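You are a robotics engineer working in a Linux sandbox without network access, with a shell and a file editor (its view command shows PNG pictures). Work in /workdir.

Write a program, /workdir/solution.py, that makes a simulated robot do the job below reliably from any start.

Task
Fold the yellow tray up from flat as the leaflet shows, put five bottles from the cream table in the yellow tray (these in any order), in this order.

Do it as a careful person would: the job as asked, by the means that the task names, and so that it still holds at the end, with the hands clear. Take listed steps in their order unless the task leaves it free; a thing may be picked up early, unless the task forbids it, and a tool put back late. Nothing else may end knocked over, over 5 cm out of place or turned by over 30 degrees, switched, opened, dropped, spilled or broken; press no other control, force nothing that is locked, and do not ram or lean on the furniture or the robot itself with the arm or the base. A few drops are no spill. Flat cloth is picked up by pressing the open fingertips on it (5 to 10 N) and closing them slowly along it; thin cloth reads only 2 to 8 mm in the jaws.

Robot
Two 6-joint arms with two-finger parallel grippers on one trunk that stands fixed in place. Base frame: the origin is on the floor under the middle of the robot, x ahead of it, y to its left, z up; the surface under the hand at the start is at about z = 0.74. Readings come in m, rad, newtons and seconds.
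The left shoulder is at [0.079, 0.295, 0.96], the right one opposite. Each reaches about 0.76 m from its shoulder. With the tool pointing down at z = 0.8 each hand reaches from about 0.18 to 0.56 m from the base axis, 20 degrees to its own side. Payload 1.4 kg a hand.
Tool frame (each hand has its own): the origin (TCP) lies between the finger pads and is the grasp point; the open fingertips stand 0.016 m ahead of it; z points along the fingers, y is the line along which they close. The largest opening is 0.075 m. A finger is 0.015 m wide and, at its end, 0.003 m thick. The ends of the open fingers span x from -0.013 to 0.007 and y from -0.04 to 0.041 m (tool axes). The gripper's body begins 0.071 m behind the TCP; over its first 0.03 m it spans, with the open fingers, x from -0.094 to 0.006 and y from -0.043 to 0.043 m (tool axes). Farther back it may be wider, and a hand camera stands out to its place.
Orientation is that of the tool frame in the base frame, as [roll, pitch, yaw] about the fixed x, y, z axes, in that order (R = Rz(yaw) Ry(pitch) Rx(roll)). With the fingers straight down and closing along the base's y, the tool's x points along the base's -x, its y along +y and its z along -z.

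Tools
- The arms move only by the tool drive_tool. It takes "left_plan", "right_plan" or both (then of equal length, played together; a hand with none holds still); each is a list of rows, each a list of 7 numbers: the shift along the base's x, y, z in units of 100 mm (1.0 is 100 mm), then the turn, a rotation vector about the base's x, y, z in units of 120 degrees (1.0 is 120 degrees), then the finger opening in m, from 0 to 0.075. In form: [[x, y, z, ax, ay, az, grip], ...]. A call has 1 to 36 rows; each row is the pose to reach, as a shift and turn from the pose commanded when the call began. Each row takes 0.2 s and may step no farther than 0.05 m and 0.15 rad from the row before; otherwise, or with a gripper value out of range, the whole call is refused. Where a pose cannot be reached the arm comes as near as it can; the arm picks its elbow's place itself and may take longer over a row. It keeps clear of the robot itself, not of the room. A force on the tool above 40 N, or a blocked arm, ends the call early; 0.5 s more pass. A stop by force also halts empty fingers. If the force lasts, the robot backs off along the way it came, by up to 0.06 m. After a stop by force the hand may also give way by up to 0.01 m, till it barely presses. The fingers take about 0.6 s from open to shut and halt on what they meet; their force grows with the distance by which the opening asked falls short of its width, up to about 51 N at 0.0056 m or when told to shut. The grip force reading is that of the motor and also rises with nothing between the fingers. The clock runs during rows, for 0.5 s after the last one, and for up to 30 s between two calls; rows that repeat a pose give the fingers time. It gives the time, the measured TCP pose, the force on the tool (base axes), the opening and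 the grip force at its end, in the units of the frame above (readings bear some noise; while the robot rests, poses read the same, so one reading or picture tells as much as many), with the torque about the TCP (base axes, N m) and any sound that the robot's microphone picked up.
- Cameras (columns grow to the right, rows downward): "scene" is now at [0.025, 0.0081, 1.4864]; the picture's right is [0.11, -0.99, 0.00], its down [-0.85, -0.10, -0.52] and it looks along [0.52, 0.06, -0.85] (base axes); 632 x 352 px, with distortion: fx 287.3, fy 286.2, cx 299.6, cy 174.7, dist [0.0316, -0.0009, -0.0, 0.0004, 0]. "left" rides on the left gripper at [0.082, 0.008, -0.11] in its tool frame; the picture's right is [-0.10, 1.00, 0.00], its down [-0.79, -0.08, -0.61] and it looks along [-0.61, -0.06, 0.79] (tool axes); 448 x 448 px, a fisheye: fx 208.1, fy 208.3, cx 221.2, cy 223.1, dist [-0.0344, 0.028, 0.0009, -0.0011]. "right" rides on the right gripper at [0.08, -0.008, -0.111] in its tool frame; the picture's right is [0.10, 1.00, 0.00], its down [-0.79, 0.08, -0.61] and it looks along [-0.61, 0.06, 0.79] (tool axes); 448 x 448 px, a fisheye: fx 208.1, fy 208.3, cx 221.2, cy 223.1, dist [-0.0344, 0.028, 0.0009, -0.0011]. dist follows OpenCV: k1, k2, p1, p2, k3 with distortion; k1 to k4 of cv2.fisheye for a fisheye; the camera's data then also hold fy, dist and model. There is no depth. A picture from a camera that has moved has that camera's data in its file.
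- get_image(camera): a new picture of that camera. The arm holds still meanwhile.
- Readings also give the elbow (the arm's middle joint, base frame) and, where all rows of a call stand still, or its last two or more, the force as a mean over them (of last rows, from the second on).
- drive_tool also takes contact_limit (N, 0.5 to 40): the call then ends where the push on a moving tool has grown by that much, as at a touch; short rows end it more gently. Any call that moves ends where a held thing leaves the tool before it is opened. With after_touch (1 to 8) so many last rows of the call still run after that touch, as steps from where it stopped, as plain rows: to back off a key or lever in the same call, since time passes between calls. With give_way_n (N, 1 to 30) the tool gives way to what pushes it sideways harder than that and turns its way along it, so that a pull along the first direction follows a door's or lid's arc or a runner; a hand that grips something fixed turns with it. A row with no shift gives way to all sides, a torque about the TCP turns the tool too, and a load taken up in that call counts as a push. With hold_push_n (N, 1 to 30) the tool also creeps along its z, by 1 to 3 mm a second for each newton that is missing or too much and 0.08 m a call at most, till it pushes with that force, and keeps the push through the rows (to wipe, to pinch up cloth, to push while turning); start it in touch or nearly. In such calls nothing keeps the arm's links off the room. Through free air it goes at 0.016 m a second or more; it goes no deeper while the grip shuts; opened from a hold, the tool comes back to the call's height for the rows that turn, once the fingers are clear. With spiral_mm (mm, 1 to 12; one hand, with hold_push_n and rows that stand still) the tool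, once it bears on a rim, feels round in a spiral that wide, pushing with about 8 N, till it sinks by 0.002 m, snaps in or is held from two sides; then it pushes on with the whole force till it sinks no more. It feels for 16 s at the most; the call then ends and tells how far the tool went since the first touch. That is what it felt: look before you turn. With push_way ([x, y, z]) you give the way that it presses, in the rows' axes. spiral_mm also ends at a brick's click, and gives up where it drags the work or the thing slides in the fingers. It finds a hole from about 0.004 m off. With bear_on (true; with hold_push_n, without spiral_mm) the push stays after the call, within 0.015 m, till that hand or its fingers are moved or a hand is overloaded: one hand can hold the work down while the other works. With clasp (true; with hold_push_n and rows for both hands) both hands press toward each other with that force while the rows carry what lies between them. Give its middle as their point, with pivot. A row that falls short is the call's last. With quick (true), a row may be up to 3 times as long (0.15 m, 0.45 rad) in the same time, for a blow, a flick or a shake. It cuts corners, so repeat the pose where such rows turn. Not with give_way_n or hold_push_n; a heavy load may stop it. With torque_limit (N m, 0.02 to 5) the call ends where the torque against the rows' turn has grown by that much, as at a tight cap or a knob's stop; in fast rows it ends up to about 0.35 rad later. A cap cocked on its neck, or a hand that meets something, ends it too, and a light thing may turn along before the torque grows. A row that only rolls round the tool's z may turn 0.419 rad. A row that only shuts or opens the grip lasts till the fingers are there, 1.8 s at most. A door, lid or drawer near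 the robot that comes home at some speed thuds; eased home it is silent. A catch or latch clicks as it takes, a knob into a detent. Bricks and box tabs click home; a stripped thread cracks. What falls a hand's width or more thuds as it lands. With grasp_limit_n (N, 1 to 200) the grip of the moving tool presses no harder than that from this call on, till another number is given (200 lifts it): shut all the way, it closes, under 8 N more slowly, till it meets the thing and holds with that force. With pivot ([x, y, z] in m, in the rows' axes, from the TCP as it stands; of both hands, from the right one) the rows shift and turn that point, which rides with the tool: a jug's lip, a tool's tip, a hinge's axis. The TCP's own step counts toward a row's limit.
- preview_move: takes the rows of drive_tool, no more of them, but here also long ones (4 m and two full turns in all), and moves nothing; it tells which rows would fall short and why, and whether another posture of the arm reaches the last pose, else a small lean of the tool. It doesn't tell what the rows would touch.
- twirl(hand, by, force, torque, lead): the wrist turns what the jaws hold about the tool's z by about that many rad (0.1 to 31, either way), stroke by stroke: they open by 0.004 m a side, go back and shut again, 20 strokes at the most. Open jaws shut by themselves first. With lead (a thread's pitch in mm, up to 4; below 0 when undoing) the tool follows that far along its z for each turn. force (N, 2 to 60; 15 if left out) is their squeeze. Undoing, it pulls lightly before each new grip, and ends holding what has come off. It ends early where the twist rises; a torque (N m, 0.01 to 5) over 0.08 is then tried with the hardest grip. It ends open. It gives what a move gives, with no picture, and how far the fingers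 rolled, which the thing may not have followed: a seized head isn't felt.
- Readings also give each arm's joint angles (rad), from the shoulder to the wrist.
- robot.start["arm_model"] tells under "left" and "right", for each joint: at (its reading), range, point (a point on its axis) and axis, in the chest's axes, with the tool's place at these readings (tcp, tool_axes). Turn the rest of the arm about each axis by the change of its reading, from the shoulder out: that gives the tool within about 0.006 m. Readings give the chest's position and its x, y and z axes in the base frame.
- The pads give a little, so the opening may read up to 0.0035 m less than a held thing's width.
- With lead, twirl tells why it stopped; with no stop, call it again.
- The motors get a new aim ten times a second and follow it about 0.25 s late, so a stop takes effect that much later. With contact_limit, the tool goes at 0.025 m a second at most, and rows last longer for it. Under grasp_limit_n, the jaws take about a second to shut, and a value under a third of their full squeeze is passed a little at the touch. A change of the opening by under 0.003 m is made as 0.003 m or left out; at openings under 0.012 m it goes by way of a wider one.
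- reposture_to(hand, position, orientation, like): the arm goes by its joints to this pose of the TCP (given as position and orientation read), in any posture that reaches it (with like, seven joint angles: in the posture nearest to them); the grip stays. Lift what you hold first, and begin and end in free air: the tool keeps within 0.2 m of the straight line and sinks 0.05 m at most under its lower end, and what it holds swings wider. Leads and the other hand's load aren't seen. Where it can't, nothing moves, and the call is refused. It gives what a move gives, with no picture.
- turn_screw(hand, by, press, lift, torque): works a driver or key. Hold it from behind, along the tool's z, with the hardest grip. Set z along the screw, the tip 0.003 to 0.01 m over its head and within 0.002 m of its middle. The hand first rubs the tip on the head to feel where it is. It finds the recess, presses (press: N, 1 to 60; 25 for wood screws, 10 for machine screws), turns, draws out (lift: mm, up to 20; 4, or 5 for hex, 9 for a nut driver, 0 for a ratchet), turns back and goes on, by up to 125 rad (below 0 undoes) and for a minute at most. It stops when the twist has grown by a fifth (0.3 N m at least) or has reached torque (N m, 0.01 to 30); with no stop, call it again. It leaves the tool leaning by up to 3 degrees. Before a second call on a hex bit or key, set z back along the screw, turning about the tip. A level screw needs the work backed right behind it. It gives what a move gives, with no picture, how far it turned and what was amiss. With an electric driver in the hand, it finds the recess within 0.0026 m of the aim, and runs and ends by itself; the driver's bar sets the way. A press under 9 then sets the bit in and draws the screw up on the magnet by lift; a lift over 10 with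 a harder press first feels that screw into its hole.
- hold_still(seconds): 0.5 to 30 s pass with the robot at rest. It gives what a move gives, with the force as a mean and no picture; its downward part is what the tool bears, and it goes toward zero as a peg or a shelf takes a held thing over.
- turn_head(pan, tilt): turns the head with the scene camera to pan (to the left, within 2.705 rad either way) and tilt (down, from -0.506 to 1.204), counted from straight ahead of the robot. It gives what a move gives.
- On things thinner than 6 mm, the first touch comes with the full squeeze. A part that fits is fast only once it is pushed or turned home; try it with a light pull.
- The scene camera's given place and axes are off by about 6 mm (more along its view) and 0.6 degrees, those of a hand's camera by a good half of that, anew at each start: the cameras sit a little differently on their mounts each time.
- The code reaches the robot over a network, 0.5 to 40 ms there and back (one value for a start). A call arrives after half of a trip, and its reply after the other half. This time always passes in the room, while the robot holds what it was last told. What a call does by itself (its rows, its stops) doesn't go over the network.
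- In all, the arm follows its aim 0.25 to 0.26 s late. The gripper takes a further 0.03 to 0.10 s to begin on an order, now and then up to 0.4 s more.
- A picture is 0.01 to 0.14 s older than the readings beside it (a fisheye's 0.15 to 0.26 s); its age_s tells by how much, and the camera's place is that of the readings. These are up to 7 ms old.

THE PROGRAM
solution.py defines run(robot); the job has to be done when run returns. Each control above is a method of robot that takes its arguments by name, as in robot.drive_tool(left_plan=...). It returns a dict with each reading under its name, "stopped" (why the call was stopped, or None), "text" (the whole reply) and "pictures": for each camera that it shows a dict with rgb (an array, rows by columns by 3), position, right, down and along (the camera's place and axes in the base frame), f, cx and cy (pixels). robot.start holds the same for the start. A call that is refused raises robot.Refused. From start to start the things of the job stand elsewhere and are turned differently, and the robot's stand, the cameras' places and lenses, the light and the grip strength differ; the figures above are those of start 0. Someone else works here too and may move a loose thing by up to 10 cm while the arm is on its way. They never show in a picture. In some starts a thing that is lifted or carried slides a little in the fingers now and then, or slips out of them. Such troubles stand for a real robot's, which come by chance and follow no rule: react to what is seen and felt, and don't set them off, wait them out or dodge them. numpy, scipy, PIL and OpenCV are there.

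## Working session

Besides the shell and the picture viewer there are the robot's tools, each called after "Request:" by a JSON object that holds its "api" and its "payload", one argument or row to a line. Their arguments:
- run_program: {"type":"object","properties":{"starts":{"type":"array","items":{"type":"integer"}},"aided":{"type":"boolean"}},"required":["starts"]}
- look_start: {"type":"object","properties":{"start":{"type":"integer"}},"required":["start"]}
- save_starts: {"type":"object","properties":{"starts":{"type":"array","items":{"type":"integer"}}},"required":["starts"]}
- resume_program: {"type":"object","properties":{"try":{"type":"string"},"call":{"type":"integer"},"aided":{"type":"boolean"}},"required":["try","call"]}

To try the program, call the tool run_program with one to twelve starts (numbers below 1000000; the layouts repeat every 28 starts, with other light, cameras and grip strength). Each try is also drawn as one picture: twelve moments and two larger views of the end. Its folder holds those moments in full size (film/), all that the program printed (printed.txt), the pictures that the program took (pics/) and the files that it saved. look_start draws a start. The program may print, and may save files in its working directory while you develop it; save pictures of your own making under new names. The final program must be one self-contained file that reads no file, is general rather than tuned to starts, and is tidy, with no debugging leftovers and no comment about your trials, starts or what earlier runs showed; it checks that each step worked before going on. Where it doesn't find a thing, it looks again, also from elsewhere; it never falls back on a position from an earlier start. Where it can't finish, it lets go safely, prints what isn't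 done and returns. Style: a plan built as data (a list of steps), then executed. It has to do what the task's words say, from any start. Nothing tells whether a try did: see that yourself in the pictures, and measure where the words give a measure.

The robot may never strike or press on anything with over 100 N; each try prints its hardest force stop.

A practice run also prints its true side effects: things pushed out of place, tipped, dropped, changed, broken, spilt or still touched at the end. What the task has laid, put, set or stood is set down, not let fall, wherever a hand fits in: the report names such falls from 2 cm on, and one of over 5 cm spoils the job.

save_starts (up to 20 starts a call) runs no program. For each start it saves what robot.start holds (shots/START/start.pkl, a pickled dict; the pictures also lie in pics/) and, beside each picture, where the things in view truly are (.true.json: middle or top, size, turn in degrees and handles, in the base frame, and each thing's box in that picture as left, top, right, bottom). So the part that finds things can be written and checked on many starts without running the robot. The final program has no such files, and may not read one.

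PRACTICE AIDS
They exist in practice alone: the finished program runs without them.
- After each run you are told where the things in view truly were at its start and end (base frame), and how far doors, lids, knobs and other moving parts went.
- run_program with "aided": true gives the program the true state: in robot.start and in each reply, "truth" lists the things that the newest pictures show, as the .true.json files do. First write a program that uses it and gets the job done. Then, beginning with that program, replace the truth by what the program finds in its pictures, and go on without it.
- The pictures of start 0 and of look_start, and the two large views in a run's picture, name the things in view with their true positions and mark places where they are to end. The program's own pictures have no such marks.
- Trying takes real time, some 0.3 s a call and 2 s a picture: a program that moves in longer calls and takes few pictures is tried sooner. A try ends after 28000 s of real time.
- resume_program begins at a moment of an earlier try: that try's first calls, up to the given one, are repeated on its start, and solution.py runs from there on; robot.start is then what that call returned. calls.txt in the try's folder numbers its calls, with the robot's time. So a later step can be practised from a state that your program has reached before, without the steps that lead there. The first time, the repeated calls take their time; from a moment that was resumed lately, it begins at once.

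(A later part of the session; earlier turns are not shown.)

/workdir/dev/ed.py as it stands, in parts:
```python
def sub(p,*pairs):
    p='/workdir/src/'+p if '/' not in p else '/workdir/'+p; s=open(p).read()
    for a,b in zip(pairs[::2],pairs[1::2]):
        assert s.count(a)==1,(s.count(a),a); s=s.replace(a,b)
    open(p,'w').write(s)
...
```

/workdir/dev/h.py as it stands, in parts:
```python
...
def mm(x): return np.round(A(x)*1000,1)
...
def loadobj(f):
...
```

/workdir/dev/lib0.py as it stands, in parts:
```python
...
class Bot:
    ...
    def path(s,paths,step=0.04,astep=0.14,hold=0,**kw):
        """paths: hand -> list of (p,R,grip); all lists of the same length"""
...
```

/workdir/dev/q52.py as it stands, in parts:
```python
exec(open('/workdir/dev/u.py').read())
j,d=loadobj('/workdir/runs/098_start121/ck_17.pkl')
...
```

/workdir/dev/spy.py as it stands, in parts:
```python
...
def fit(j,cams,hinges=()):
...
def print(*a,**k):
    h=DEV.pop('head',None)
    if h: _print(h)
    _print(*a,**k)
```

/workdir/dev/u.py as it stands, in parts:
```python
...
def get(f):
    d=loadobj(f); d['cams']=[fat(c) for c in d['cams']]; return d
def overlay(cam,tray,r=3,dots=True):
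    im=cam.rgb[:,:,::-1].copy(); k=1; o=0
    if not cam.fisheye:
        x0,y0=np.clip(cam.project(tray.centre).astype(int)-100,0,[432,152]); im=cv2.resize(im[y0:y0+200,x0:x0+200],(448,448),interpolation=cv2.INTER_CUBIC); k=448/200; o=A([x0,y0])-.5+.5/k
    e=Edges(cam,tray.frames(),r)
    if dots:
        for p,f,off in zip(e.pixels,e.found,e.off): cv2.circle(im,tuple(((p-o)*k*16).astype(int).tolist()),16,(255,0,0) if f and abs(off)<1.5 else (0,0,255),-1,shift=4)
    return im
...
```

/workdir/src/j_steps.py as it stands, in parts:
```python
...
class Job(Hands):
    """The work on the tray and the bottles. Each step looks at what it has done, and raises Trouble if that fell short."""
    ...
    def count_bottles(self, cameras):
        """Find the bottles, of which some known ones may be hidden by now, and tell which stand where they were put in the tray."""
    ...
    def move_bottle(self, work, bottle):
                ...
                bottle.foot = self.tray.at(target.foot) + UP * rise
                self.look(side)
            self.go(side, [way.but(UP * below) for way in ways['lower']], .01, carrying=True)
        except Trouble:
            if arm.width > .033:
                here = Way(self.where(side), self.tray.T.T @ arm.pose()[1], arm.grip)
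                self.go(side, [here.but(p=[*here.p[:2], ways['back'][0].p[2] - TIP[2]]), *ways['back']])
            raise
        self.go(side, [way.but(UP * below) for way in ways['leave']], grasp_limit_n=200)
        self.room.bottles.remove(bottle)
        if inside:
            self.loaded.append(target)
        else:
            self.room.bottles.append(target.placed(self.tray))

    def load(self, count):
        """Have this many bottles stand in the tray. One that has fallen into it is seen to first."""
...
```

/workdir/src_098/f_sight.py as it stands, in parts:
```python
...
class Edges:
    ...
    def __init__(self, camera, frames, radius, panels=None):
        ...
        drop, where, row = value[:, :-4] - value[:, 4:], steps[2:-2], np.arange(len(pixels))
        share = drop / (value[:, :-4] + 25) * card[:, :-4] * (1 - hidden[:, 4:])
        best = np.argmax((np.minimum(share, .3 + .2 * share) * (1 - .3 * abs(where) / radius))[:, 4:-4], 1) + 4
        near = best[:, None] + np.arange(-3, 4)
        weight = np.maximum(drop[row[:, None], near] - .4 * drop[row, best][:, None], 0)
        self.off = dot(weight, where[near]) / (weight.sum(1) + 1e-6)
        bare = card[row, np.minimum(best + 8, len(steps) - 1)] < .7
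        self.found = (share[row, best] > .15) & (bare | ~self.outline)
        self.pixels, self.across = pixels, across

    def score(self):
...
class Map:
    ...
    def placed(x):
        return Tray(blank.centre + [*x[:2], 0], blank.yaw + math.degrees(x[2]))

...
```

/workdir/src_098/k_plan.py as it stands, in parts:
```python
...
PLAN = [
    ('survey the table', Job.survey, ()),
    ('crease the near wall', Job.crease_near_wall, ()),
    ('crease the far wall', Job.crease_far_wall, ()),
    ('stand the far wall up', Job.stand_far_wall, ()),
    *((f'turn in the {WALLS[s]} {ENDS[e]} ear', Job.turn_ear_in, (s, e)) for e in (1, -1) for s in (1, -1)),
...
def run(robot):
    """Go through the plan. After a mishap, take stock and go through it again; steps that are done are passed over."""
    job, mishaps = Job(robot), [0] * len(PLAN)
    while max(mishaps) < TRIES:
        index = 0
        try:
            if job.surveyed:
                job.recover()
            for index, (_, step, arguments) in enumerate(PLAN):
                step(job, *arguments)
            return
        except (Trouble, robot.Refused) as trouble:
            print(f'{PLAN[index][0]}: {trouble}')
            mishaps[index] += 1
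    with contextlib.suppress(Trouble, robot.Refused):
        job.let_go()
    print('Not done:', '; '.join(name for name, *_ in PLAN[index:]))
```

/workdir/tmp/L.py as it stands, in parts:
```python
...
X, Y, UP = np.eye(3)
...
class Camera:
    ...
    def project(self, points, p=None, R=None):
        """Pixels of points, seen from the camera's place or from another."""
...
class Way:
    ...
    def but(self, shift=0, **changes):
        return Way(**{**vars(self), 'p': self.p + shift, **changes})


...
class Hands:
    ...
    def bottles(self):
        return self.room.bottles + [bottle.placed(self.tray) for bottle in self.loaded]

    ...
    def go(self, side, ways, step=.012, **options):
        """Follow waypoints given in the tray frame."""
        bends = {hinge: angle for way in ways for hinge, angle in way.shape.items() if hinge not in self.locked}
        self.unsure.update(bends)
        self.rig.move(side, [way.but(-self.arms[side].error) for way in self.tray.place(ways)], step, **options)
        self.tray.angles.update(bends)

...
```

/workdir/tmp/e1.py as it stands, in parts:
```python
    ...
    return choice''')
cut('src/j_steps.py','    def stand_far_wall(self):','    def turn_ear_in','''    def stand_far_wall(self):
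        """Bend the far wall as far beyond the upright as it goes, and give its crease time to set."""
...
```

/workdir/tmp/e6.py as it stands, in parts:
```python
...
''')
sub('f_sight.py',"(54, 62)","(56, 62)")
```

```bash
cd /workdir; sed -n '1,210p;273,400p' src/h_moves.py
```

```text
# ---------------------------------------------------------------- the hands' moves, in the tray frame
# Each script takes the creases' present angles and some settings, and gives its waypoints by phase.

def posed(tilt, lean, roll=0):
    """Tool axes: fingers down, tilted away from the robot, then leaning to the left."""
    return about(X, lean) @ aimed(0, tilt, roll)


def fingertip(R, toward, grip, corner=False):
    """The end of the pad of the finger that lies toward a direction, or that end's lower corner."""
    x = (.0073 if R[2, 0] < 0 else -.006) if corner else 0
    return A([x, math.copysign(grip / 2, R[:, 1] @ toward), TIP[2]])


def hinged(way, s, angle, **changes):
    """A waypoint given on a flat long wall, carried along as that wall is folded."""
    Q, hinge = about(-s * Y, angle), A([s * HALF_WIDTH, 0, CARD / 2])
    return way.but(p=hinge + Q @ (way.p - hinge), R=Q @ way.R, shape={**way.shape, ('wall', s): angle}, **changes)


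def let_off(way, grip, back=.06, **changes):
    """Stop pressing, open, and draw back along the fingers."""
    way = way.but(force=NO_FORCE, rows=2)
    return [way, way.but(grip=grip, rows=3), way.but(-way.R[:, 2] * back, grip=grip, **changes)]


def springback(angle):
    """Where a crease comes to rest after it was bent to an angle."""
    return .59 * (angle - 10)


def pin(shape, v, u, tilt, lean):
    """Hold the blank down with the closed fingertips."""
    R = posed(tilt, lean)
    spot = Way([v, u, CARD], R, 0, tool=fingertip(R, -UP, .0028, corner=True))
    return dict(near=[spot.but(UP * .05)], press=[spot.but(UP * .012), spot.but(rows=3), spot.but(force=-15 * UP, rows=3)])


def flick(shape, s, e, tilt, push=3):
    """Press a fingertip against the end of a flat ear and take it up by friction, so that it stays off the table."""
    out, R, ear = e * Y, posed(tilt, -8 * e), ('ear', s, e)
    root = A([s * .087, e * EAR_ROOT, 0])
    edge = Way(root + out * EAR, R, OPEN, -out * push, fingertip(R, out, OPEN, corner=True))
    arc = [edge.but(p=root + swing(out, angle) * EAR, force=-swing(out, angle) * push, shape={ear: angle})
           for angle in (.4, .8, 1.2, 1.6, 2.2, 3, 5, 9, 15, 22, 30, 38, 46)]
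    beside, top = edge.but(out * .006, force=NO_FORCE), arc[-1].but(force=NO_FORCE, shape={ear: 20})
    return dict(near=[beside.but(UP * .05)], land=[beside],
                lift=[edge.but(force=edge.force - UP, rows=4), edge.but(rows=3), *arc,
                      top.but((UP + out) * .005, rows=2), top.but(UP * .01 + out * .035)])


def stroke(shape, s, e, tilt, top):
    """Scoop up a raised ear, pinch it, and swing its wall up by it."""
    ear, out, steep, grip = ('ear', s, e), e * Y, 68, .05
    wall, first, root = shape['wall', s], min(shape[ear], steep), A([s * .092, e * EAR_ROOT, CARD / 2])
    height = hinged(Way(root + swing(out, first) * EAR, DOWN, 0), s, wall).p[2]
    begin = A([first, np.clip(height - .01, .004, .012), min(tilt, 10 + .33 * tilt)])

    def scoop(f):
        angle, depth, tilted = begin * (1 - f) + A([steep, .03, tilt]) * f
        R = posed(tilted - s * wall, e * (steep - 90))
        return Way(root + swing(out, angle) * EAR - swing(out, steep) * depth + swing(out, steep - 90) * CARD / 2,
                   R, grip, tool=fingertip(R, out, grip), shape={ear: angle})

    under, held = scoop(0), Way(root + swing(out, steep) * (EAR - .03), scoop(1).R, 0, shape={ear: steep})
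    rest = hinged(held, s, max(springback(top), wall))
    return dict(near=[hinged(under.but(out * .014 + UP * .02), s, wall)],
                scoop=[hinged(way, s, wall) for way in [under.but(out * .008), *map(scoop, np.linspace(0, 1, 5))]],
                pinch=[hinged(held, s, wall, rows=5), hinged(held, s, wall, rows=3)],
                swing=[hinged(held, s, angle, force=-3 * UP) for angle in np.linspace(wall, top, 6)[1:]],
                leave=[hinged(held, s, (top + springback(top)) / 2), rest,
                       *let_off(rest, .04, shape={**rest.shape, ear: springback(steep)})])


def clamp(shape, s, u, lean, roll, height=0., down=8):
    """Set one fingertip at the foot of a creased wall and close the other on it, which stands it upright."""
    R = posed(0, lean, roll)

    def inner(v, z, grip, force=0, **changes):
        return Way([s * v, u, CARD + z], R, grip, -UP * force, fingertip(R, -s * X, grip, corner=True), **changes)

    upright = {('wall', s): 90}
    return dict(near=[inner(.048, .075, OPEN)],
                straddle=[inner(.048, height + .008, OPEN), inner(.064, height + .003, .068, rows=2), inner(.064, height, .068, down, rows=3)],
                pinch=[inner(.066, height, 0, down, rows=14, shape=upright), inner(.066, height, 0, down, rows=3, shape=upright)])


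def overfold(shape, s, e, lean, top, depth=.014):
    """Clamp a wall and its raised ear together and bend them far inward, so that the wall then stands by itself."""
    phases = clamp(shape, s, e * .112, lean, 90 * e, .01, 3)
    flat = {('ear', s, e): 0}
    held = Way([s * (HALF_WIDTH + depth), e * .112, CARD / 2], about(s * Y, 90) @ posed(0, lean, 90 * e), 0, -4 * UP, shape=flat)
    return dict(phases, swing=[hinged(held, s, angle) for angle in np.linspace(90, top, 6)],
                leave=[*(hinged(held, s, angle) for angle in np.linspace(top, 86, 4)[1:]), *let_off(hinged(held, s, 86), .03)])


def fold_ear(shape, s, e, lean, roll):
    """Sweep an ear round with the back of one finger and pinch it against its wall; the other finger then nudges the wall upright."""
    R, inward, ear, z, radius = posed(0, -e * lean, roll), -s * X, ('ear', s, e), .03, .044
    root = A([s * (HALF_WIDTH + .035 / math.tan(math.radians(shape['wall', s]))), e * EAR_ROOT, z])
    outline = A([(x, np.sign(R[:, 1] @ inward) * y, -back) for back in (0, .017)
                 for x in (.0073, -.006 - .93 * back) for y in (0, .0014 + .25 * back)]) @ R.T

    def behind(angle, gap=0, after=None):
        grip, ahead = np.interp(angle, [0, 60], [.03, OPEN]), swing(e * Y, angle + 90, inward)
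        return Way(root + swing(e * Y, angle, inward) * radius - ahead * ((outline @ ahead).max() + CARD / 2 + gap),
                   R, grip, tool=fingertip(R, inward, grip), shape={ear: angle if after is None else after})

    first = min(shape[ear], 100)
    start = behind(first, .012)
    pinch = Way([s * (HALF_WIDTH - .0025), e * (EAR_ROOT - radius + .004), z], R, .012, rows=5, shape={ear: 170})
    nudge = Way(pinch.p - inward * .004, R, OPEN, inward * 1.5, fingertip(R, -inward, OPEN), 2, {ear: 91})
    clear = nudge.but(-inward * .014, force=NO_FORCE, rows=4)
    return dict(near=[start.but(UP * .055)],
                sweep=[start, *map(behind, np.linspace(first, 140, 12))], pinch=[pinch, pinch.but(rows=3)],
                leave=[nudge.but(rows=6), nudge, clear, clear.but(UP * .06)])


def raise_flap(shape, e, tilt):
    """Slip a finger under an end flap while the other hand lifts the tray, and bend the flap up."""
    out, R, steep, outer = e * Y, posed(tilt, -30 * e), 60, ('outer', e)
    root = A([-.03, e * HALF_LENGTH, CARD / 2])

    def under(angle, depth, inward=0., lift=0.):
        return Way(root + swing(out, angle) * FLAP + swing(out, angle - 90) * CARD / 2 - swing(out, max(steep, angle)) * depth,
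                   R, OPEN, swing(out, angle + 90) * lift - out * inward, fingertip(R, out, OPEN, corner=True), 2, {outer: angle})

    low = under(11.5, .014)
    return dict(near=[low.but(out * .025 + UP * .05, shape={})], wait=[low.but(out * .025, shape={})],
                slip=[low.but(rows=3), under(11.5, .014, 2.5).but(rows=4), under(15, .014, 2.5, 1), under(22, .014, 2.5, 1)],
                bend=[under(25, .015, 2, 2), under(35, .018, 1, 2), under(45, .02, .5, 2),
                      *(under(angle, .022, 0, 2) for angle in (55, 65, 75, 85, 90))],
                leave=[under(75, .022, 0, 1.3), under(60, .022, 0, .6), under(45, .022),
                       under(42, .01).but(out * .015), under(50, -.02).but(out * .02, shape={outer: 42})])


def on_flap(e, angle):
    """Where a fingertip lies on a flap that is wrapped this far over the ears, and the end's shape by then.

    It keeps near the ridge at first, so that the ridge's outer crease bends before its inner one."""
    top, lever = min(.8 * angle, 98), np.interp(angle, [0, 30, 100, 135], [.035, .024, .024, .035])
    return A([0, e * EAR_ROOT, .051]) + swing(UP, angle, -e * Y) * lever + swing(e * Y, angle) * .0052, (90, top, angle - top)


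def roll_end(shape, e, tilt):
    """Push a raised flap upright with the back of one finger and wrap it over the ears, the other finger outside."""
    out, (first, top, inner) = e * Y, (shape[name, e] for name in ('outer', 'top', 'inner'))

    def finger(p, lean, grip, bends):
        R = posed(tilt, -e * lean)
        return Way(p, R, grip, tool=fingertip(R, -out, grip), rows=2, shape=end_shape(e, *bends))

    def upright(angle):
        lean, heading = np.interp(angle, [45, 90], [30, 15]), angle + top + inner
        edge = A([0, e * HALF_LENGTH, CARD / 2]) + swing(out, angle) * OUTER + swing(out, angle + top) * TOP + swing(out, heading) * INNER
        return finger(edge + swing(out, heading - 90) * CARD - swing(out, max(104 - lean, heading)) * .016,
                      lean, np.interp(angle, [45, 90], [.01, .055]), (angle, top, inner))

    def over(angle):
        p, bends = on_flap(e, angle)
        grip = min(.06, .1145 + np.interp(angle, [120, 135, 152], [.018, .012, 0]) - p @ out)
        return finger(p, np.interp(angle, [0, 90], [15, 0]), grip, bends)

    start = upright(first)
    return dict(near=[start.but(out * .02 + UP * .03)], behind=[start.but(out * .012)],
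                push=[*map(upright, np.linspace(first, 90, 5)), *map(over, np.linspace(top + inner + 10, 152, 14))])


def roll_again(shape, e, tilt):
    """Stand a sprung end's outer wall up with one fingertip and press its inner wall down with the other."""
    out, (first, top, inner) = e * Y, (shape[name, e] for name in ('outer', 'top', 'inner'))

    def tips(outside, inside, bends):
        gap = outside - inside
        R = posed(tilt, e * math.degrees(math.atan2(gap[2], gap @ out)))
        return Way(outside, R, length(gap), tool=fingertip(R, out, length(gap)), rows=2, shape=end_shape(e, *bends))

    def upright(angle):
        p = A([0, e * (HALF_LENGTH + CARD / 2), 0]) + swing(out, angle) * OUTER - swing(out, max(angle, 65)) * .014
        p[2] = max(p[2], .006)
        return tips(p, p + swing(-out, 25) * .07, (angle, top, inner))

    def over(angle):
        p, bends = on_flap(e, angle)
        return tips(A([0, e * .1145, min(.034, p[2])]), p, bends)

    behind = upright(first).but(out * .012)
    return dict(near=[behind.but(swing(out, 65) * .06)], behind=[behind],
                push=[*map(upright, np.linspace(first, 90, 6)), *map(over, np.linspace(85, 152, 9))])


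def latch(shape, e, tilt, width=.009):
    """Squeeze a rolled end together low down, then ease the grip and drag its inner wall down, tabs into slots."""
    low = Way([0, e * .1095, .013], posed(tilt, 0), 0, rows=3, shape=end_shape(e, 90, 78, 101))
    wide, eased, dragging = low.but(-e * Y * .011, grip=.034), width + .0045, low.but(force=e * Y * 7 - UP * 13)
    return dict(near=[wide.but(UP * .064, grip=.06)], straddle=[wide, wide.but(rows=1)], squeeze=[low.but(rows=1), low.but(rows=5)],
                drag=[dragging, dragging.but(grip=eased, rows=1), dragging.but(grip=eased), low.but(grip=eased)],
                leave=let_off(low.but(grip=eased), .03))


def press_ridge(shape, e, tilt, roll):
    """Press a latched end's ridge level with the closed fingertips set across it."""
    ridge = Way([0, e * .107, .052], posed(tilt, 0, roll), 0, rows=3)
    pressing = ridge.but(force=-22 * UP)
    return dict(near=[ridge.but(UP * .03)], above=[ridge.but(UP * .005)],
                press=[ridge, pressing.but(rows=5), pressing, ridge], leave=[ridge.but(UP * .04)])


        first = 0 if avoid else FINGERS
        counted = (np.arange(first, HAND) >= FINGERS)[:, None] | A([name in avoid for name in NAMES])
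        for bends, members in groups.items():
            members = tuple(zip(*members))
            distances = Tray(np.zeros(3), 0, {**shape, **dict(bends)}).distances(hand[members][:, first:])
            gaps[members] = np.minimum(gaps[members], (distances - BULK[first:HAND, None])[:, counted].min(-1))
        self.own = gaps.min(1)


class Work:
    """A chosen way to do a move: its margin to everything fixed, its cost, and the spheres that the arm sweeps."""

    def __init__(self, choice, index, margin, spheres):
        self.side, self.script, self.setting, self.cost = choice.side, choice.script, choice.settings[index], choice.costs[index]
        self.margin, self.merit, self.spheres = margin, worth(margin) - self.cost, spheres

    def phases(self, tray, **changes):
        return self.script(tray.angles, **{**self.setting, **changes})


HAND_AT = {1: 'left', -1: 'right'}
UPRIGHT = {('wall', -1): 89, ('wall', 1): 81}
RIGHTING = [(0, -34), (180, 45)]        # holds on a lying bottle that leave the hand clear of the table once it stands


def ways_to_pin(shape, s, e):
    return Choice(HAND_AT[-e], pin, shape, [name for name in HINGES if name[0] in ('wall', 'ear')],
                  v=about_at(s * .04, s * A([0, .02, .04]), .02), u=about_at(-e * .05, -e * A([0, .05, .095, .14]), .005),
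                  tilt=about_at(10, (0, 10, 25, 40), 4e-5), lean=about_at(e * 10, e * A([0, 10, 25]), 2e-5))


def ways_to_flick(shape, s, e):
    return Choice(HAND_AT[e], flick, shape, s=s, e=e, tilt=about_at(8, (-12, -5, 0, 8, 15, 22, 30), 1e-4))


def ways_to_stroke(shape, s, e):
    wall = shape['wall', s]
    tops = {top: 1e-4 * (90 - top) + 8e-4 * max(min(35 + 1.7 * wall, 80) - top, 0) for top in range(25, 91, 5) if springback(top) > wall + 4}
    return Choice(HAND_AT[e], stroke, shape, s=s, e=e, top=tops,
                  tilt=about_at(10, range(-30, 16, 5) if s > 0 else range(-15, 61, 5), 1e-5))


def ways_to_crease(shape, s, e):
    """The moves that it is likely to take to crease a wall."""
    return [ways_to_flick(shape, s, e),
            *(ways_to_stroke({**shape, ('wall', s): wall, ('ear', s, e): ear}, s, e) for wall, ear in ((0, 16), (24, 36)))]


def ways_to_clamp(shape, e):
    """The hand at end e holds the near wall."""
    return Choice(HAND_AT[e], clamp, shape, [('ear', -1, e)], s=-1, u=about_at(e * .068, e * A([.068, .052]), .05),
                  lean={0: .009, -e * 15: .002, -e * 20: 0, -e * 30: .001, -e * 40: .002}, roll={-90 * e: 0, 90 * e: .002})


def ways_to_overfold(shape, e):
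    """The near ear gives way if the hand brushes it, and the wall holds the hand back by the last few degrees."""
    choice = Choice(HAND_AT[e], overfold, {**shape, ('ear', -1, e): 0}, s=1, e=e,
                    lean=about_at(0, range(-30, 21, 10), 1e-4), top=about_at(144, (140, 142, 144), 1.5e-3))
    choice.own += .005
    return choice


def ways_to_fold_ear(shape, s, e):
    return Choice(HAND_AT[e], fold_ear, shape, s=s, e=e, lean=about_at(15, (5, 15, 25), 1e-4), roll={90 * s * e: 0, -90 * s * e: .001})


def ways_at_flap(script, shape, e):
    return Choice(HAND_AT[e], script, shape, e=e, tilt=about_at(10, (0, 10, 20, 30), 1e-4))


def ways_to_press(shape, e):
    return Choice(HAND_AT[e], press_ridge, shape, e=e, tilt=about_at(0, (0, 10, 20, 30), 5e-5),
                  roll={90: 0, -90: 0, 60: .002, -60: .002, 30: .006, -30: .006})


def ways_to_take(side, shape, bottle, shoulder):
    """A choice for each tilt of the hand."""
    if bottle.standing:
        ahead = bearing(bottle.foot - shoulder)
        tables = [{(azimuth, tilt, 0): cost + 4e-5 * abs(tilt - 10) for azimuth, cost in about_at(ahead, ahead + np.arange(-90, 91, 12), 1e-5).items()}
                  for tilt in (0, 15, 30, 42, 50, 57)]
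    else:
        tables = [{(azimuth, tilt, lean): 2e-4 * abs(lean) for lean in (0, -22, 22)}
                  for azimuth, tilt in (*RIGHTING, (0, -15), (0, 5), (0, 25), (0, 45), (180, -34), (180, -15), (180, 5), (180, 25))]
    return [Choice(side, take, shape, HINGES, bottle=bottle, hold={
        (*hold, grip): cost + price for hold, cost in table.items() for grip, price in ((.068, 0), (.054, .004), (.047, .008))}) for table in tables]


def work_ahead(shape, stage):
    """The moves of a stage ('wall', or an end), each with the shape that the tray will have by then."""
    if stage == 'wall':
        shape = {**shape, ('wall', -1): 89}
        return [ways_to_overfold({**shape, ('wall', 1): 42}, 1), *ways_to_crease(shape, 1, 1)]
    shape = {**shape, **UPRIGHT}
    eared = {**shape, ('ear', 1, stage): 90, ('ear', -1, stage): 90}
    choices = [ways_to_fold_ear(shape, s, stage) for s in (1, -1) if shape['ear', s, stage] <= TURNED_IN]
    if shape['outer', stage] + shape['top', stage] <= LIFTED:
        choices.append(ways_at_flap(raise_flap, eared, stage))
    else:
        choices.append(ways_to_press({**eared, **end_shape(stage, 90, 90, 90)}, stage))
    return choices + [ways_at_flap(roll_end, {**eared, **end_shape(stage, 42, 0, 0)}, stage)]
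```

```bash
cd /workdir; python3 - <<'E'
import sys; sys.path.insert(0,'dev')
from ed import *
sub('f_sight.py','        self.pixels, self.across = pixels, across\n','')
sub('dev/u.py','zip(e.pixels,','zip(cam.project(e.points),')
sub('j_steps.py','''        self.go(side, [way.but(UP * below) for way in ways['leave']], grasp_limit_n=200)
        self.room.bottles.remove(bottle)
        if inside:
            self.loaded.append(target)
        else:
            self.room.bottles.append(target.placed(self.tray))
''','''        self.room.bottles.remove(bottle)
        if inside:
            self.loaded.append(target)
        else:
            self.room.bottles.append(target.placed(self.tray))
        self.go(side, [way.but(UP * below) for way in ways['leave']], grasp_limit_n=200)
''')
sub('k_plan.py','''    job, mishaps = Job(robot), [0] * len(PLAN)
''','''    job, mishaps, failures = Job(robot), [0] * len(PLAN), (Trouble, ValueError, robot.Refused)
''','except (Trouble, robot.Refused) as trouble:','except failures as trouble:','contextlib.suppress(Trouble, robot.Refused)','contextlib.suppress(*failures)')
E
./mk3.sh dev/z3.py; cat > dev/q53.py <<'E'
exec(open('/workdir/dev/u.py').read())
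for run,ck,xs in (('098_start121','18',(346,370)),('098_start128','5',(216,)),('098_start128','6',(263,))):
    j,d=loadobj(f'/workdir/runs/{run}/ck_{ck}.pkl'); j.handled=None
    print('known',[b.foot[:2].round(2).tolist() for b in j.room.bottles],len(j.loaded))
    for x in xs:
        d=get(f'/workdir/runs/{run}/x_{x}.pkl'); j.tray=d['tray']; j.fit(d['cams']); j.count_bottles(d['cams'])
        print(x,[b.foot[:2].round(2).tolist() for b in j.room.bottles],[mm(b.foot[:2]).round().tolist() for b in j.loaded])
E
python3 dev/q53.py; python3 -m pyflakes --version 2>/dev/null; cat dev/tail.py; grep -n "across\|\.pixels" src/*.py | head
```

```text
known [] 5
346 [] [[-2.0, 1.0], [31.0, -67.0], [-28.0, -64.0], [-25.0, 64.0], [27.0, 64.0]]
370 [] [[-2.0, 0.0], [31.0, -66.0], [-28.0, -64.0], [-25.0, 64.0], [27.0, 64.0]]
known [[0.36, -0.05], [0.45, -0.14], [0.59, -0.07], [0.59, 0.5], [0.53, 0.48]] 0
216 [[0.59, -0.07], [0.45, -0.14], [0.36, -0.05], [0.54, 0.48], [0.59, 0.5]] []
known [[0.54, 0.48], [0.35, -0.16], [0.63, 0.16], [0.63, -0.12]] 0
263 [[0.62, 0.16], [0.63, -0.12], [0.36, -0.16], [0.54, 0.48]] []
_run=run
def run(robot):
    f=io.StringIO(); t0=time.process_time()
    with contextlib.redirect_stdout(f):
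        try: _run(Spy(robot))
        except Exception: print(traceback.format_exc()[-1100:])
        print('cpu %.0f s'%(time.process_time()-t0))
    open('out.txt','w').write(f.getvalue())
src/e_tray.py:3:# Tray frame: origin under the floor's middle, x across (away from the robot), y along (to the left).
src/f_sight.py:5:    """The rim points that a camera should see, and the nearest edge of the card across each in its picture."""
src/f_sight.py:23:        across = along[:, ::-1] * [1, -1]
src/f_sight.py:24:        across *= np.sign(dot(across, (out[:, None] @ slopes)[:, 0]))[:, None]
src/f_sight.py:25:        self.slope = (slopes @ across[..., None])[..., 0]
src/f_sight.py:27:        line = pixels[:, None] + across[:, None] * steps[:, None]
src/h_moves.py:204:    """Press a latched end's ridge level with the closed fingertips set across it."""
```

Request:
{"api": "run_program", "payload": {
  "starts": [140,141,142,143,144,146,153,158,159,160,161,162],
  "aided": false
}}

```text
start 140: the program ran to its end; ended at 842 s after 340 calls; force stops 0; side effects: none; picture: runs/099_start140/film.png
truly, at the start (base frame, m): yellow tray middle [0.451, 0.109, 0.741], turned 118.0 degrees; bottle middle [0.394, 0.347, 0.778], turned -95.0 degrees; yellow tray inside top [0.448, 0.107, 0.743], turned 118.0 degrees; bottle middle [0.499, -0.203, 0.778], turned -56.0 degrees; bottle middle [0.438, 0.415, 0.778], turned -27.0 degrees; bottle middle [0.624, 0.343, 0.778], turned 54.0 degrees; bottle middle [0.379, -0.2, 0.778], turned 156.0 degrees; yellow tray right back ear middle [0.305, 0.19, 0.741], turned to 0.0 degrees (shut 90.0, open 0.0); yellow tray right wall top middle [0.374, 0.255, 0.741], turned to 0.0 degrees (shut 90.0, open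 0.0); yellow tray right outer wall middle [0.387, 0.23, 0.741], turned to 0.0 degrees (shut 90.0, open 0.0); yellow tray right inner wall middle [0.362, 0.278, 0.741], turned to 0.0 degrees (shut 90.0, open 0.0); yellow tray back wall middle [0.369, 0.065, 0.741], turned to 0.0 degrees (shut 90.0, open 0.0); yellow tray right front ear middle [0.467, 0.276, 0.741], turned to 0.0 degrees (shut 90.0, open 0.0); yellow tray left back ear middle [0.436, -0.058, 0.741], turned to 0.0 degrees (shut 90.0, open 0.0); yellow tray front wall middle [0.534, 0.152, 0.741], turned to 0.0 degrees (shut 90.0, open 0.0); yellow tray left outer wall middle [0.516, -0.013, 0.741], turned to 0.0 degrees (shut 90.0, open 0.0)
truly, at the end (base frame, m): yellow tray middle [0.404, 0.089, 0.741], turned 74.0 degrees; bottle middle [0.395, 0.156, 0.781], turned -109.0 degrees; yellow tray inside top [0.4, 0.09, 0.743], turned 74.0 degrees; bottle middle [0.359, 0.036, 0.781], turned 129.0 degrees; bottle middle [0.414, 0.019, 0.781], turned -78.0 degrees; bottle middle [0.446, 0.146, 0.781], turned 39.0 degrees; bottle middle [0.402, 0.09, 0.781], turned -42.0 degrees; deer card middle [0.353, -0.402, 0.824], turned -90.0 degrees; yellow tray right wall top middle [0.434, 0.195, 0.789], turned to 90.8 degrees (shut 90.0, open 0.0); yellow tray back wall middle [0.338, 0.108, 0.766], turned to 90.6 degrees (shut 90.0, open 0.0); yellow tray right outer wall middle [0.435, 0.198, 0.766], turned to 89.4 degrees (shut 90.0, open 0.0); yellow tray right inner wall middle [0.433, 0.192, 0.766], turned to 88.3 degrees (shut 90.0, open 0.0); fish card middle [0.415, -0.48, 0.824], turned -90.0 degrees; yellow tray left wall top middle [0.374, -0.017, 0.79], turned to 89.6 degrees (shut 90.0, open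 0.0); yellow tray left outer wall middle [0.373, -0.02, 0.766], turned to 89.4 degrees (shut 90.0, open 0.0); yellow tray left inner wall middle [0.375, -0.013, 0.766], turned to 89.5 degrees (shut 90.0, open 0.0)
truly, parts that move: yellow tray right back ear turns from 90 (shut) to 0 (open) degrees: 0 at the start, 0 to 133.9 on the way, 89.6 at the end; yellow tray right wall top turns from 90 (shut) to 0 (open) degrees: 0 at the start, 0 to 99.4 on the way, 90.8 at the end; yellow tray right outer wall turns from 90 (shut) to 0 (open) degrees: 0 at the start, 0 to 90.7 on the way, 89.4 at the end; yellow tray right inner wall turns from 90 (shut) to 0 (open) degrees: 0 at the start, 0 to 106.5 on the way, 88.3 at the end; yellow tray back wall turns from 90 (shut) to 0 (open) degrees: 0 at the start, 0 to 92 on the way, 90.6 at the end; yellow tray right front ear turns from 90 (shut) to 0 (open) degrees: 0 at the start, -2 to 127.6 on the way, 89.6 at the end; yellow tray left back ear turns from 90 (shut) to 0 (open) degrees: 0 at the start, 0 to 131 on the way, 89.6 at the end; yellow tray front wall turns from 90 (shut) to 0 (open) degrees: 0 at the start, 0 to 139.1 on the way, 89.4 at the end

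start 141: the program ran to its end; ended at 861 s after 338 calls; force stops 0; side effects: none; picture: runs/099_start141/film.png
truly, at the start (base frame, m): yellow tray middle [0.394, 0.155, 0.741], turned -106.0 degrees; bottle middle [0.4, -0.096, 0.778], turned -172.0 degrees; yellow tray inside top [0.398, 0.154, 0.743], turned -106.0 degrees; bottle middle [0.333, -0.139, 0.778], turned -66.0 degrees; bottle middle [0.457, 0.503, 0.778], turned 117.0 degrees; bottle middle [0.379, 0.495, 0.778], turned 34.0 degrees; bottle middle [0.329, 0.424, 0.778], turned -64.0 degrees; yellow tray right front ear middle [0.267, 0.046, 0.741], turned to 0.0 degrees (shut 90.0, open 0.0); yellow tray right outer wall middle [0.356, 0.023, 0.741], turned to 0.0 degrees (shut 90.0, open 0.0); yellow tray right wall top middle [0.349, -0.003, 0.741], turned to 0.0 degrees (shut 90.0, open 0.0); yellow tray right inner wall middle [0.341, -0.029, 0.741], turned to 0.0 degrees (shut 90.0, open 0.0); yellow tray left front ear middle [0.345, 0.316, 0.741], turned to 0.0 degrees (shut 90.0, open 0.0); yellow tray front wall middle [0.305, 0.181, 0.741], turned to 0.0 degrees (shut 90.0, open 0.0); yellow tray right back ear middle [0.444, -0.005, 0.741], turned to 0.0 degrees (shut 90.0, open 0.0); yellow tray left inner wall middle [0.448, 0.339, 0.741], turned to 0.0 degrees (shut 90.0, open 0.0); yellow tray left wall top middle [0.44, 0.314, 0.741], turned to 0.0 degrees (shut 90.0, open 0.0)
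truly, at the end (base frame, m): yellow tray middle [0.412, 0.13, 0.741], turned -83.0 degrees; bottle middle [0.378, 0.193, 0.781], turned -73.0 degrees; yellow tray inside top [0.416, 0.13, 0.743], turned -83.0 degrees; bottle middle [0.448, 0.065, 0.781], turned 144.0 degrees; bottle middle [0.394, 0.062, 0.781], turned -83.0 degrees; bottle middle [0.413, 0.13, 0.781], turned -4.0 degrees; bottle middle [0.429, 0.194, 0.781], turned 119.0 degrees; deer card middle [0.303, -0.302, 0.824], turned -90.0 degrees; fish card middle [0.365, -0.38, 0.824], turned -90.0 degrees; yellow tray left wall top middle [0.399, 0.239, 0.789], turned to 91.7 degrees (shut 90.0, open 0.0); yellow tray left outer wall middle [0.398, 0.243, 0.766], turned to 89.4 degrees (shut 90.0, open 0.0); yellow tray left inner wall middle [0.399, 0.236, 0.766], turned to 87.5 degrees (shut 90.0, open 0.0); yellow tray front wall middle [0.343, 0.122, 0.766], turned to 90.6 degrees (shut 90.0, open 0.0); car card middle [0.421, -0.458, 0.824], turned -90.0 degrees; yellow tray back wall middle [0.48, 0.138, 0.766], turned to 89.4 degrees (shut 90.0, open 0.0); yellow tray right wall top middle [0.424, 0.02, 0.79], turned to 89.9 degrees (shut 90.0, open 0.0)
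truly, parts that move: yellow tray right front ear turns from 90 (shut) to 0 (open) degrees: 0 at the start, 0 to 98.1 on the way, 89.6 at the end; yellow tray right outer wall turns from 90 (shut) to 0 (open) degrees: 0 at the start, 0 to 90.6 on the way, 89.4 at the end; yellow tray right wall top turns from 90 (shut) to 0 (open) degrees: 0 at the start, 0 to 100.1 on the way, 89.9 at the end; yellow tray right inner wall turns from 90 (shut) to 0 (open) degrees: 0 at the start, 0 to 110.7 on the way, 89.2 at the end; yellow tray left front ear turns from 90 (shut) to 0 (open) degrees: 0 at the start, 0 to 135.4 on the way, 89.6 at the end; yellow tray front wall turns from 90 (shut) to 0 (open) degrees: 0 at the start, 0 to 92.1 on the way, 90.6 at the end; yellow tray right back ear turns from 90 (shut) to 0 (open) degrees: 0 at the start, -1 to 136.7 on the way, 89.6 at the end; yellow tray left inner wall turns from 90 (shut) to 0 (open) degrees: 0 at the start, 0 to 112.4 on the way, 87.5 at the end

start 142: the program ran to its end; ended at 898 s after 357 calls; force stops 0; side effects: none; picture: runs/099_start142/film.png
truly, at the start (base frame, m): yellow tray middle [0.448, 0.092, 0.741], turned -79.0 degrees; bottle middle [0.519, 0.413, 0.778], turned -22.0 degrees; yellow tray inside top [0.452, 0.093, 0.743], turned -79.0 degrees; bottle middle [0.644, -0.218, 0.778], turned -98.0 degrees; bottle middle [0.516, 0.345, 0.778], turned 105.0 degrees; bottle middle [0.453, 0.393, 0.778], turned -107.0 degrees; bottle middle [0.498, -0.182, 0.778], turned 164.0 degrees; deer card middle [0.403, -0.402, 0.824], turned -90.0 degrees; yellow tray left front ear middle [0.331, 0.213, 0.741], turned to 0.0 degrees (shut 90.0, open 0.0); fish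 card middle [0.465, -0.48, 0.824], turned -90.0 degrees; yellow tray left outer wall middle [0.422, 0.227, 0.741], turned to 0.0 degrees (shut 90.0, open 0.0); yellow tray left wall top middle [0.417, 0.254, 0.741], turned to 0.0 degrees (shut 90.0, open 0.0); yellow tray left inner wall middle [0.412, 0.281, 0.741], turned to 0.0 degrees (shut 90.0, open 0.0); yellow tray front wall middle [0.357, 0.075, 0.741], turned to 0.0 degrees (shut 90.0, open 0.0); yellow tray left back ear middle [0.512, 0.247, 0.741], turned to 0.0 degrees (shut 90.0, open 0.0); car card middle [0.521, -0.558, 0.824], turned -90.0 degrees
truly, at the end (base frame, m): yellow tray middle [0.443, 0.101, 0.741], turned -107.0 degrees; bottle middle [0.436, 0.172, 0.781], turned -84.0 degrees; yellow tray inside top [0.447, 0.1, 0.743], turned -107.0 degrees; bottle middle [0.44, 0.105, 0.781], turned 42.0 degrees; bottle middle [0.484, 0.154, 0.781], turned -116.0 degrees; bottle middle [0.394, 0.048, 0.781], turned 138.0 degrees; bottle middle [0.451, 0.028, 0.781], turned -117.0 degrees; deer card middle [0.403, -0.402, 0.824], turned -90.0 degrees; yellow tray left wall top middle [0.475, 0.206, 0.789], turned to 91.8 degrees (shut 90.0, open 0.0); yellow tray front wall middle [0.377, 0.121, 0.766], turned to 90.6 degrees (shut 90.0, open 0.0); yellow tray left inner wall middle [0.474, 0.203, 0.766], turned to 87.3 degrees (shut 90.0, open 0.0); yellow tray left outer wall middle [0.476, 0.21, 0.766], turned to 89.4 degrees (shut 90.0, open 0.0); fish card middle [0.465, -0.48, 0.824], turned -90.0 degrees; yellow tray right wall top middle [0.411, -0.004, 0.79], turned to 89.7 degrees (shut 90.0, open 0.0); yellow tray right outer wall middle [0.41, -0.008, 0.766], turned to 89.4 degrees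 (shut 90.0, open 0.0); yellow tray right inner wall middle [0.412, -0.001, 0.766], turned to 89.5 degrees (shut 90.0, open 0.0)
truly, parts that move: yellow tray left front ear turns from 90 (shut) to 0 (open) degrees: 0 at the start, 0 to 133.2 on the way, 89.6 at the end; yellow tray left outer wall turns from 90 (shut) to 0 (open) degrees: 0 at the start, 0 to 90.6 on the way, 89.4 at the end; yellow tray left wall top turns from 90 (shut) to 0 (open) degrees: 0 at the start, 0 to 98.9 on the way, 91.8 at the end; yellow tray left inner wall turns from 90 (shut) to 0 (open) degrees: 0 at the start, 0 to 110.8 on the way, 87.3 at the end; yellow tray front wall turns from 90 (shut) to 0 (open) degrees: 0 at the start, 0 to 91.9 on the way, 90.6 at the end; yellow tray left back ear turns from 90 (shut) to 0 (open) degrees: 0 at the start, -1.7 to 134 on the way, 89.6 at the end; yellow tray right front ear turns from 90 (shut) to 0 (open) degrees: 0 at the start, 0 to 130 on the way, 89.6 at the end; yellow tray back wall turns from 90 (shut) to 0 (open) degrees: 0 at the start, 0 to 137.6 on the way, 89.4 at the end

start 143: the program ran to its end; ended at 943 s after 376 calls; force stops 0; side effects: none; picture: runs/099_start143/film.png
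truly, at the start (base frame, m): yellow tray middle [0.413, 0.193, 0.741], turned -114.0 degrees; bottle middle [0.409, 0.437, 0.778], turned -12.0 degrees; yellow tray inside top [0.417, 0.191, 0.743], turned -114.0 degrees; bottle middle [0.373, -0.139, 0.778], turned -179.0 degrees; bottle middle [0.324, 0.456, 0.778], turned -77.0 degrees; bottle middle [0.432, -0.091, 0.778], turned -85.0 degrees; bottle middle [0.511, 0.502, 0.778], turned 123.0 degrees; yellow tray left front ear middle [0.386, 0.358, 0.741], turned to 0.0 degrees (shut 90.0, open 0.0); yellow tray right inner wall middle [0.336, 0.017, 0.741], turned to 0.0 degrees (shut 90.0, open 0.0); yellow tray right wall top middle [0.347, 0.042, 0.741], turned to 0.0 degrees (shut 90.0, open 0.0); yellow tray right front ear middle [0.273, 0.101, 0.741], turned to 0.0 degrees (shut 90.0, open 0.0); yellow tray right outer wall middle [0.358, 0.067, 0.741], turned to 0.0 degrees (shut 90.0, open 0.0); yellow tray front wall middle [0.328, 0.23, 0.741], turned to 0.0 degrees (shut 90.0, open 0.0); yellow tray left outer wall middle [0.469, 0.318, 0.741], turned to 0.0 degrees (shut 90.0, open 0.0); yellow tray left wall top middle [0.48, 0.343, 0.741], turned to 0.0 degrees (shut 90.0, open 0.0); yellow tray right back ear middle [0.441, 0.027, 0.741], turned to 0.0 degrees (shut 90.0, open 0.0)
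truly, at the end (base frame, m): yellow tray middle [0.402, 0.169, 0.741], turned -105.0 degrees; bottle middle [0.393, 0.236, 0.781], turned -167.0 degrees; yellow tray inside top [0.406, 0.168, 0.743], turned -105.0 degrees; bottle middle [0.405, 0.165, 0.781], turned -75.0 degrees; bottle middle [0.414, 0.101, 0.781], turned 171.0 degrees; bottle middle [0.364, 0.11, 0.781], turned -125.0 degrees; bottle middle [0.444, 0.223, 0.781], turned 122.0 degrees; deer card middle [0.303, -0.302, 0.824], turned -90.0 degrees; fish card middle [0.365, -0.38, 0.824], turned -90.0 degrees; yellow tray front wall middle [0.336, 0.187, 0.766], turned to 90.6 degrees (shut 90.0, open 0.0); yellow tray left wall top middle [0.43, 0.276, 0.789], turned to 92.4 degrees (shut 90.0, open 0.0); yellow tray left inner wall middle [0.43, 0.272, 0.766], turned to 86.7 degrees (shut 90.0, open 0.0); yellow tray left outer wall middle [0.431, 0.279, 0.766], turned to 89.4 degrees (shut 90.0, open 0.0); car card middle [0.421, -0.458, 0.824], turned -90.0 degrees; yellow tray right wall top middle [0.374, 0.062, 0.79], turned to 90.2 degrees (shut 90.0, open 0.0); yellow tray right inner wall middle [0.375, 0.066, 0.766], turned to 88.9 degrees (shut 90.0, open 0.0)
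truly, parts that move: yellow tray left front ear turns from 90 (shut) to 0 (open) degrees: 0 at the start, 0 to 135.5 on the way, 89.6 at the end; yellow tray right inner wall turns from 90 (shut) to 0 (open) degrees: 0 at the start, 0 to 111 on the way, 88.9 at the end; yellow tray right wall top turns from 90 (shut) to 0 (open) degrees: 0 at the start, 0 to 99.9 on the way, 90.2 at the end; yellow tray right front ear turns from 90 (shut) to 0 (open) degrees: 0 at the start, 0 to 128.7 on the way, 89.6 at the end; yellow tray right outer wall turns from 90 (shut) to 0 (open) degrees: 0 at the start, 0 to 90.6 on the way, 89.4 at the end; yellow tray front wall turns from 90 (shut) to 0 (open) degrees: 0 at the start, 0 to 92 on the way, 90.6 at the end; yellow tray left outer wall turns from 90 (shut) to 0 (open) degrees: 0 at the start, 0 to 90.6 on the way, 89.4 at the end; yellow tray left wall top turns from 90 (shut) to 0 (open) degrees: 0 at the start, 0 to 99.6 on the way, 92.4 at the end

start 144: the program ran to its end; ended at 914 s after 355 calls; force stops 0; side effects: none; picture: runs/099_start144/film.png
truly, at the start (base frame, m): yellow tray middle [0.417, 0.146, 0.741], turned -96.0 degrees; bottle middle [0.44, 0.449, 0.778], turned 10.0 degrees; yellow tray inside top [0.421, 0.145, 0.743], turned -96.0 degrees; bottle middle [0.343, 0.416, 0.778], turned -86.0 degrees; bottle middle [0.353, -0.1, 0.778], turned -174.0 degrees; bottle middle [0.528, 0.423, 0.778], turned 106.0 degrees; bottle middle [0.603, -0.121, 0.778], turned -66.0 degrees; yellow tray right front ear middle [0.311, 0.016, 0.741], turned to 0.0 degrees (shut 90.0, open 0.0); yellow tray left front ear middle [0.341, 0.295, 0.741], turned to 0.0 degrees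 (shut 90.0, open 0.0); yellow tray right outer wall middle [0.402, 0.009, 0.741], turned to 0.0 degrees (shut 90.0, open 0.0); yellow tray right wall top middle [0.399, -0.018, 0.741], turned to 0.0 degrees (shut 90.0, open 0.0); yellow tray left outer wall middle [0.432, 0.282, 0.741], turned to 0.0 degrees (shut 90.0, open 0.0); yellow tray left wall top middle [0.435, 0.31, 0.741], turned to 0.0 degrees (shut 90.0, open 0.0); yellow tray right inner wall middle [0.397, -0.045, 0.741], turned to 0.0 degrees (shut 90.0, open 0.0); yellow tray front wall middle [0.325, 0.156, 0.741], turned to 0.0 degrees (shut 90.0, open 0.0); yellow tray left inner wall middle [0.438, 0.336, 0.741], turned to 0.0 degrees (shut 90.0, open 0.0)
truly, at the end (base frame, m): yellow tray middle [0.436, 0.043, 0.741], turned -83.0 degrees; bottle middle [0.415, -0.025, 0.781], turned 170.0 degrees; yellow tray inside top [0.44, 0.044, 0.743], turned -83.0 degrees; bottle middle [0.471, -0.025, 0.781], turned -89.0 degrees; bottle middle [0.403, 0.099, 0.781], turned -95.0 degrees; bottle middle [0.437, 0.041, 0.781], turned -17.0 degrees; bottle middle [0.453, 0.104, 0.781], turned 19.0 degrees; deer card middle [0.353, -0.352, 0.824], turned -90.0 degrees; yellow tray left wall top middle [0.423, 0.152, 0.79], turned to 89.2 degrees (shut 90.0, open 0.0); fish card middle [0.415, -0.43, 0.824], turned -90.0 degrees; yellow tray left outer wall middle [0.422, 0.156, 0.766], turned to 89.4 degrees (shut 90.0, open 0.0); yellow tray left inner wall middle [0.423, 0.149, 0.766], turned to 90.0 degrees (shut 90.0, open 0.0); yellow tray right wall top middle [0.45, -0.066, 0.79], turned to 89.1 degrees (shut 90.0, open 0.0); yellow tray front wall middle [0.368, 0.035, 0.766], turned to 90.6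 degrees (shut 90.0, open 0.0); yellow tray right outer wall middle [0.45, -0.07, 0.766], turned to 89.4 degrees (shut 90.0, open 0.0); yellow tray right inner wall middle [0.45, -0.063, 0.766], turned to 90.0 degrees (shut 90.0, open 0.0)
truly, parts that move: yellow tray right front ear turns from 90 (shut) to 0 (open) degrees: 0 at the start, 0 to 127.3 on the way, 89.6 at the end; yellow tray left front ear turns from 90 (shut) to 0 (open) degrees: 0 at the start, 0 to 132 on the way, 89.6 at the end; yellow tray right outer wall turns from 90 (shut) to 0 (open) degrees: 0 at the start, 0 to 90.6 on the way, 89.4 at the end; yellow tray right wall top turns from 90 (shut) to 0 (open) degrees: 0 at the start, 0 to 100 on the way, 89.1 at the end; yellow tray left outer wall turns from 90 (shut) to 0 (open) degrees: 0 at the start, 0 to 90.6 on the way, 89.4 at the end; yellow tray left wall top turns from 90 (shut) to 0 (open) degrees: 0 at the start, 0 to 99.6 on the way, 89.2 at the end; yellow tray right inner wall turns from 90 (shut) to 0 (open) degrees: 0 at the start, 0 to 111.9 on the way, 90 at the end; yellow tray front wall turns from 90 (shut) to 0 (open) degrees: 0 at the start, 0 to 92.1 on the way, 90.6 at the end

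start 146: the program ran to its end; ended at 868 s after 342 calls; force stops 0; side effects: none; picture: runs/099_start146/film.png
truly, at the start (base frame, m): yellow tray middle [0.488, 0.134, 0.741], turned -117.0 degrees; bottle middle [0.361, -0.213, 0.778], turned -160.0 degrees; yellow tray inside top [0.492, 0.132, 0.743], turned -117.0 degrees; bottle middle [0.48, 0.374, 0.778], turned -34.0 degrees; bottle middle [0.594, 0.368, 0.778], turned 66.0 degrees; bottle middle [0.475, -0.176, 0.778], turned -88.0 degrees; bottle middle [0.364, 0.353, 0.778], turned -69.0 degrees; yellow tray right front ear middle [0.342, 0.051, 0.741], turned to 0.0 degrees (shut 90.0, open 0.0); yellow tray right inner wall middle [0.401, -0.037, 0.741], turned to 0.0 degrees (shut 90.0, open 0.0); yellow tray right wall top middle [0.413, -0.013, 0.741], turned to 0.0 degrees (shut 90.0, open 0.0); yellow tray right outer wall middle [0.425, 0.012, 0.741], turned to 0.0 degrees (shut 90.0, open 0.0); yellow tray front wall middle [0.405, 0.177, 0.741], turned to 0.0 degrees (shut 90.0, open 0.0); yellow tray left front ear middle [0.47, 0.301, 0.741], turned to 0.0 degrees (shut 90.0, open 0.0); yellow tray right back ear middle [0.506, -0.033, 0.741], turned to 0.0 degrees (shut 90.0, open 0.0); yellow tray left outer wall middle [0.551, 0.257, 0.741], turned to 0.0 degrees (shut 90.0, open 0.0); yellow tray left wall top middle [0.563, 0.281, 0.741], turned to 0.0 degrees (shut 90.0, open 0.0)
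truly, at the end (base frame, m): yellow tray middle [0.411, 0.102, 0.741], turned -98.0 degrees; bottle middle [0.393, 0.164, 0.781], turned -122.0 degrees; yellow tray inside top [0.415, 0.101, 0.743], turned -98.0 degrees; bottle middle [0.414, 0.099, 0.781], turned -96.0 degrees; bottle middle [0.377, 0.04, 0.781], turned -177.0 degrees; bottle middle [0.427, 0.031, 0.781], turned -107.0 degrees; bottle middle [0.45, 0.169, 0.781], turned 57.0 degrees; deer card middle [0.353, -0.402, 0.824], turned -90.0 degrees; yellow tray left wall top middle [0.426, 0.211, 0.789], turned to 90.8 degrees (shut 90.0, open 0.0); yellow tray left outer wall middle [0.427, 0.214, 0.766], turned to 89.4 degrees (shut 90.0, open 0.0); yellow tray left inner wall middle [0.426, 0.207, 0.766], turned to 88.3 degrees (shut 90.0, open 0.0); yellow tray front wall middle [0.343, 0.111, 0.766], turned to 90.6 degrees (shut 90.0, open 0.0); fish card middle [0.415, -0.48, 0.824], turned -90.0 degrees; yellow tray back wall middle [0.48, 0.092, 0.766], turned to 89.4 degrees (shut 90.0, open 0.0); yellow tray right wall top middle [0.396, -0.008, 0.79], turned to 89.3 degrees (shut 90.0, open 0.0); yellow tray right outer wall middle [0.396, -0.011, 0.766], turned to 89.4 degrees (shut 90.0, open 0.0)
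truly, parts that move: yellow tray right front ear turns from 90 (shut) to 0 (open) degrees: 0 at the start, 0 to 129.8 on the way, 89.6 at the end; yellow tray right inner wall turns from 90 (shut) to 0 (open) degrees: 0 at the start, 0 to 109.2 on the way, 89.8 at the end; yellow tray right wall top turns from 90 (shut) to 0 (open) degrees: 0 at the start, 0 to 100 on the way, 89.3 at the end; yellow tray right outer wall turns from 90 (shut) to 0 (open) degrees: 0 at the start, 0 to 90.6 on the way, 89.4 at the end; yellow tray front wall turns from 90 (shut) to 0 (open) degrees: 0 at the start, 0 to 91.7 on the way, 90.6 at the end; yellow tray left front ear turns from 90 (shut) to 0 (open) degrees: 0 at the start, 0 to 134.6 on the way, 89.6 at the end; yellow tray right back ear turns from 90 (shut) to 0 (open) degrees: 0 at the start, -1 to 126.8 on the way, 89.6 at the end; yellow tray left outer wall turns from 90 (shut) to 0 (open) degrees: 0 at the start, 0 to 90.9 on the way, 89.4 at the end

start 153: the program ran to its end; ended at 834 s after 323 calls; force stops 0; side effects: none; picture: runs/099_start153/film.png
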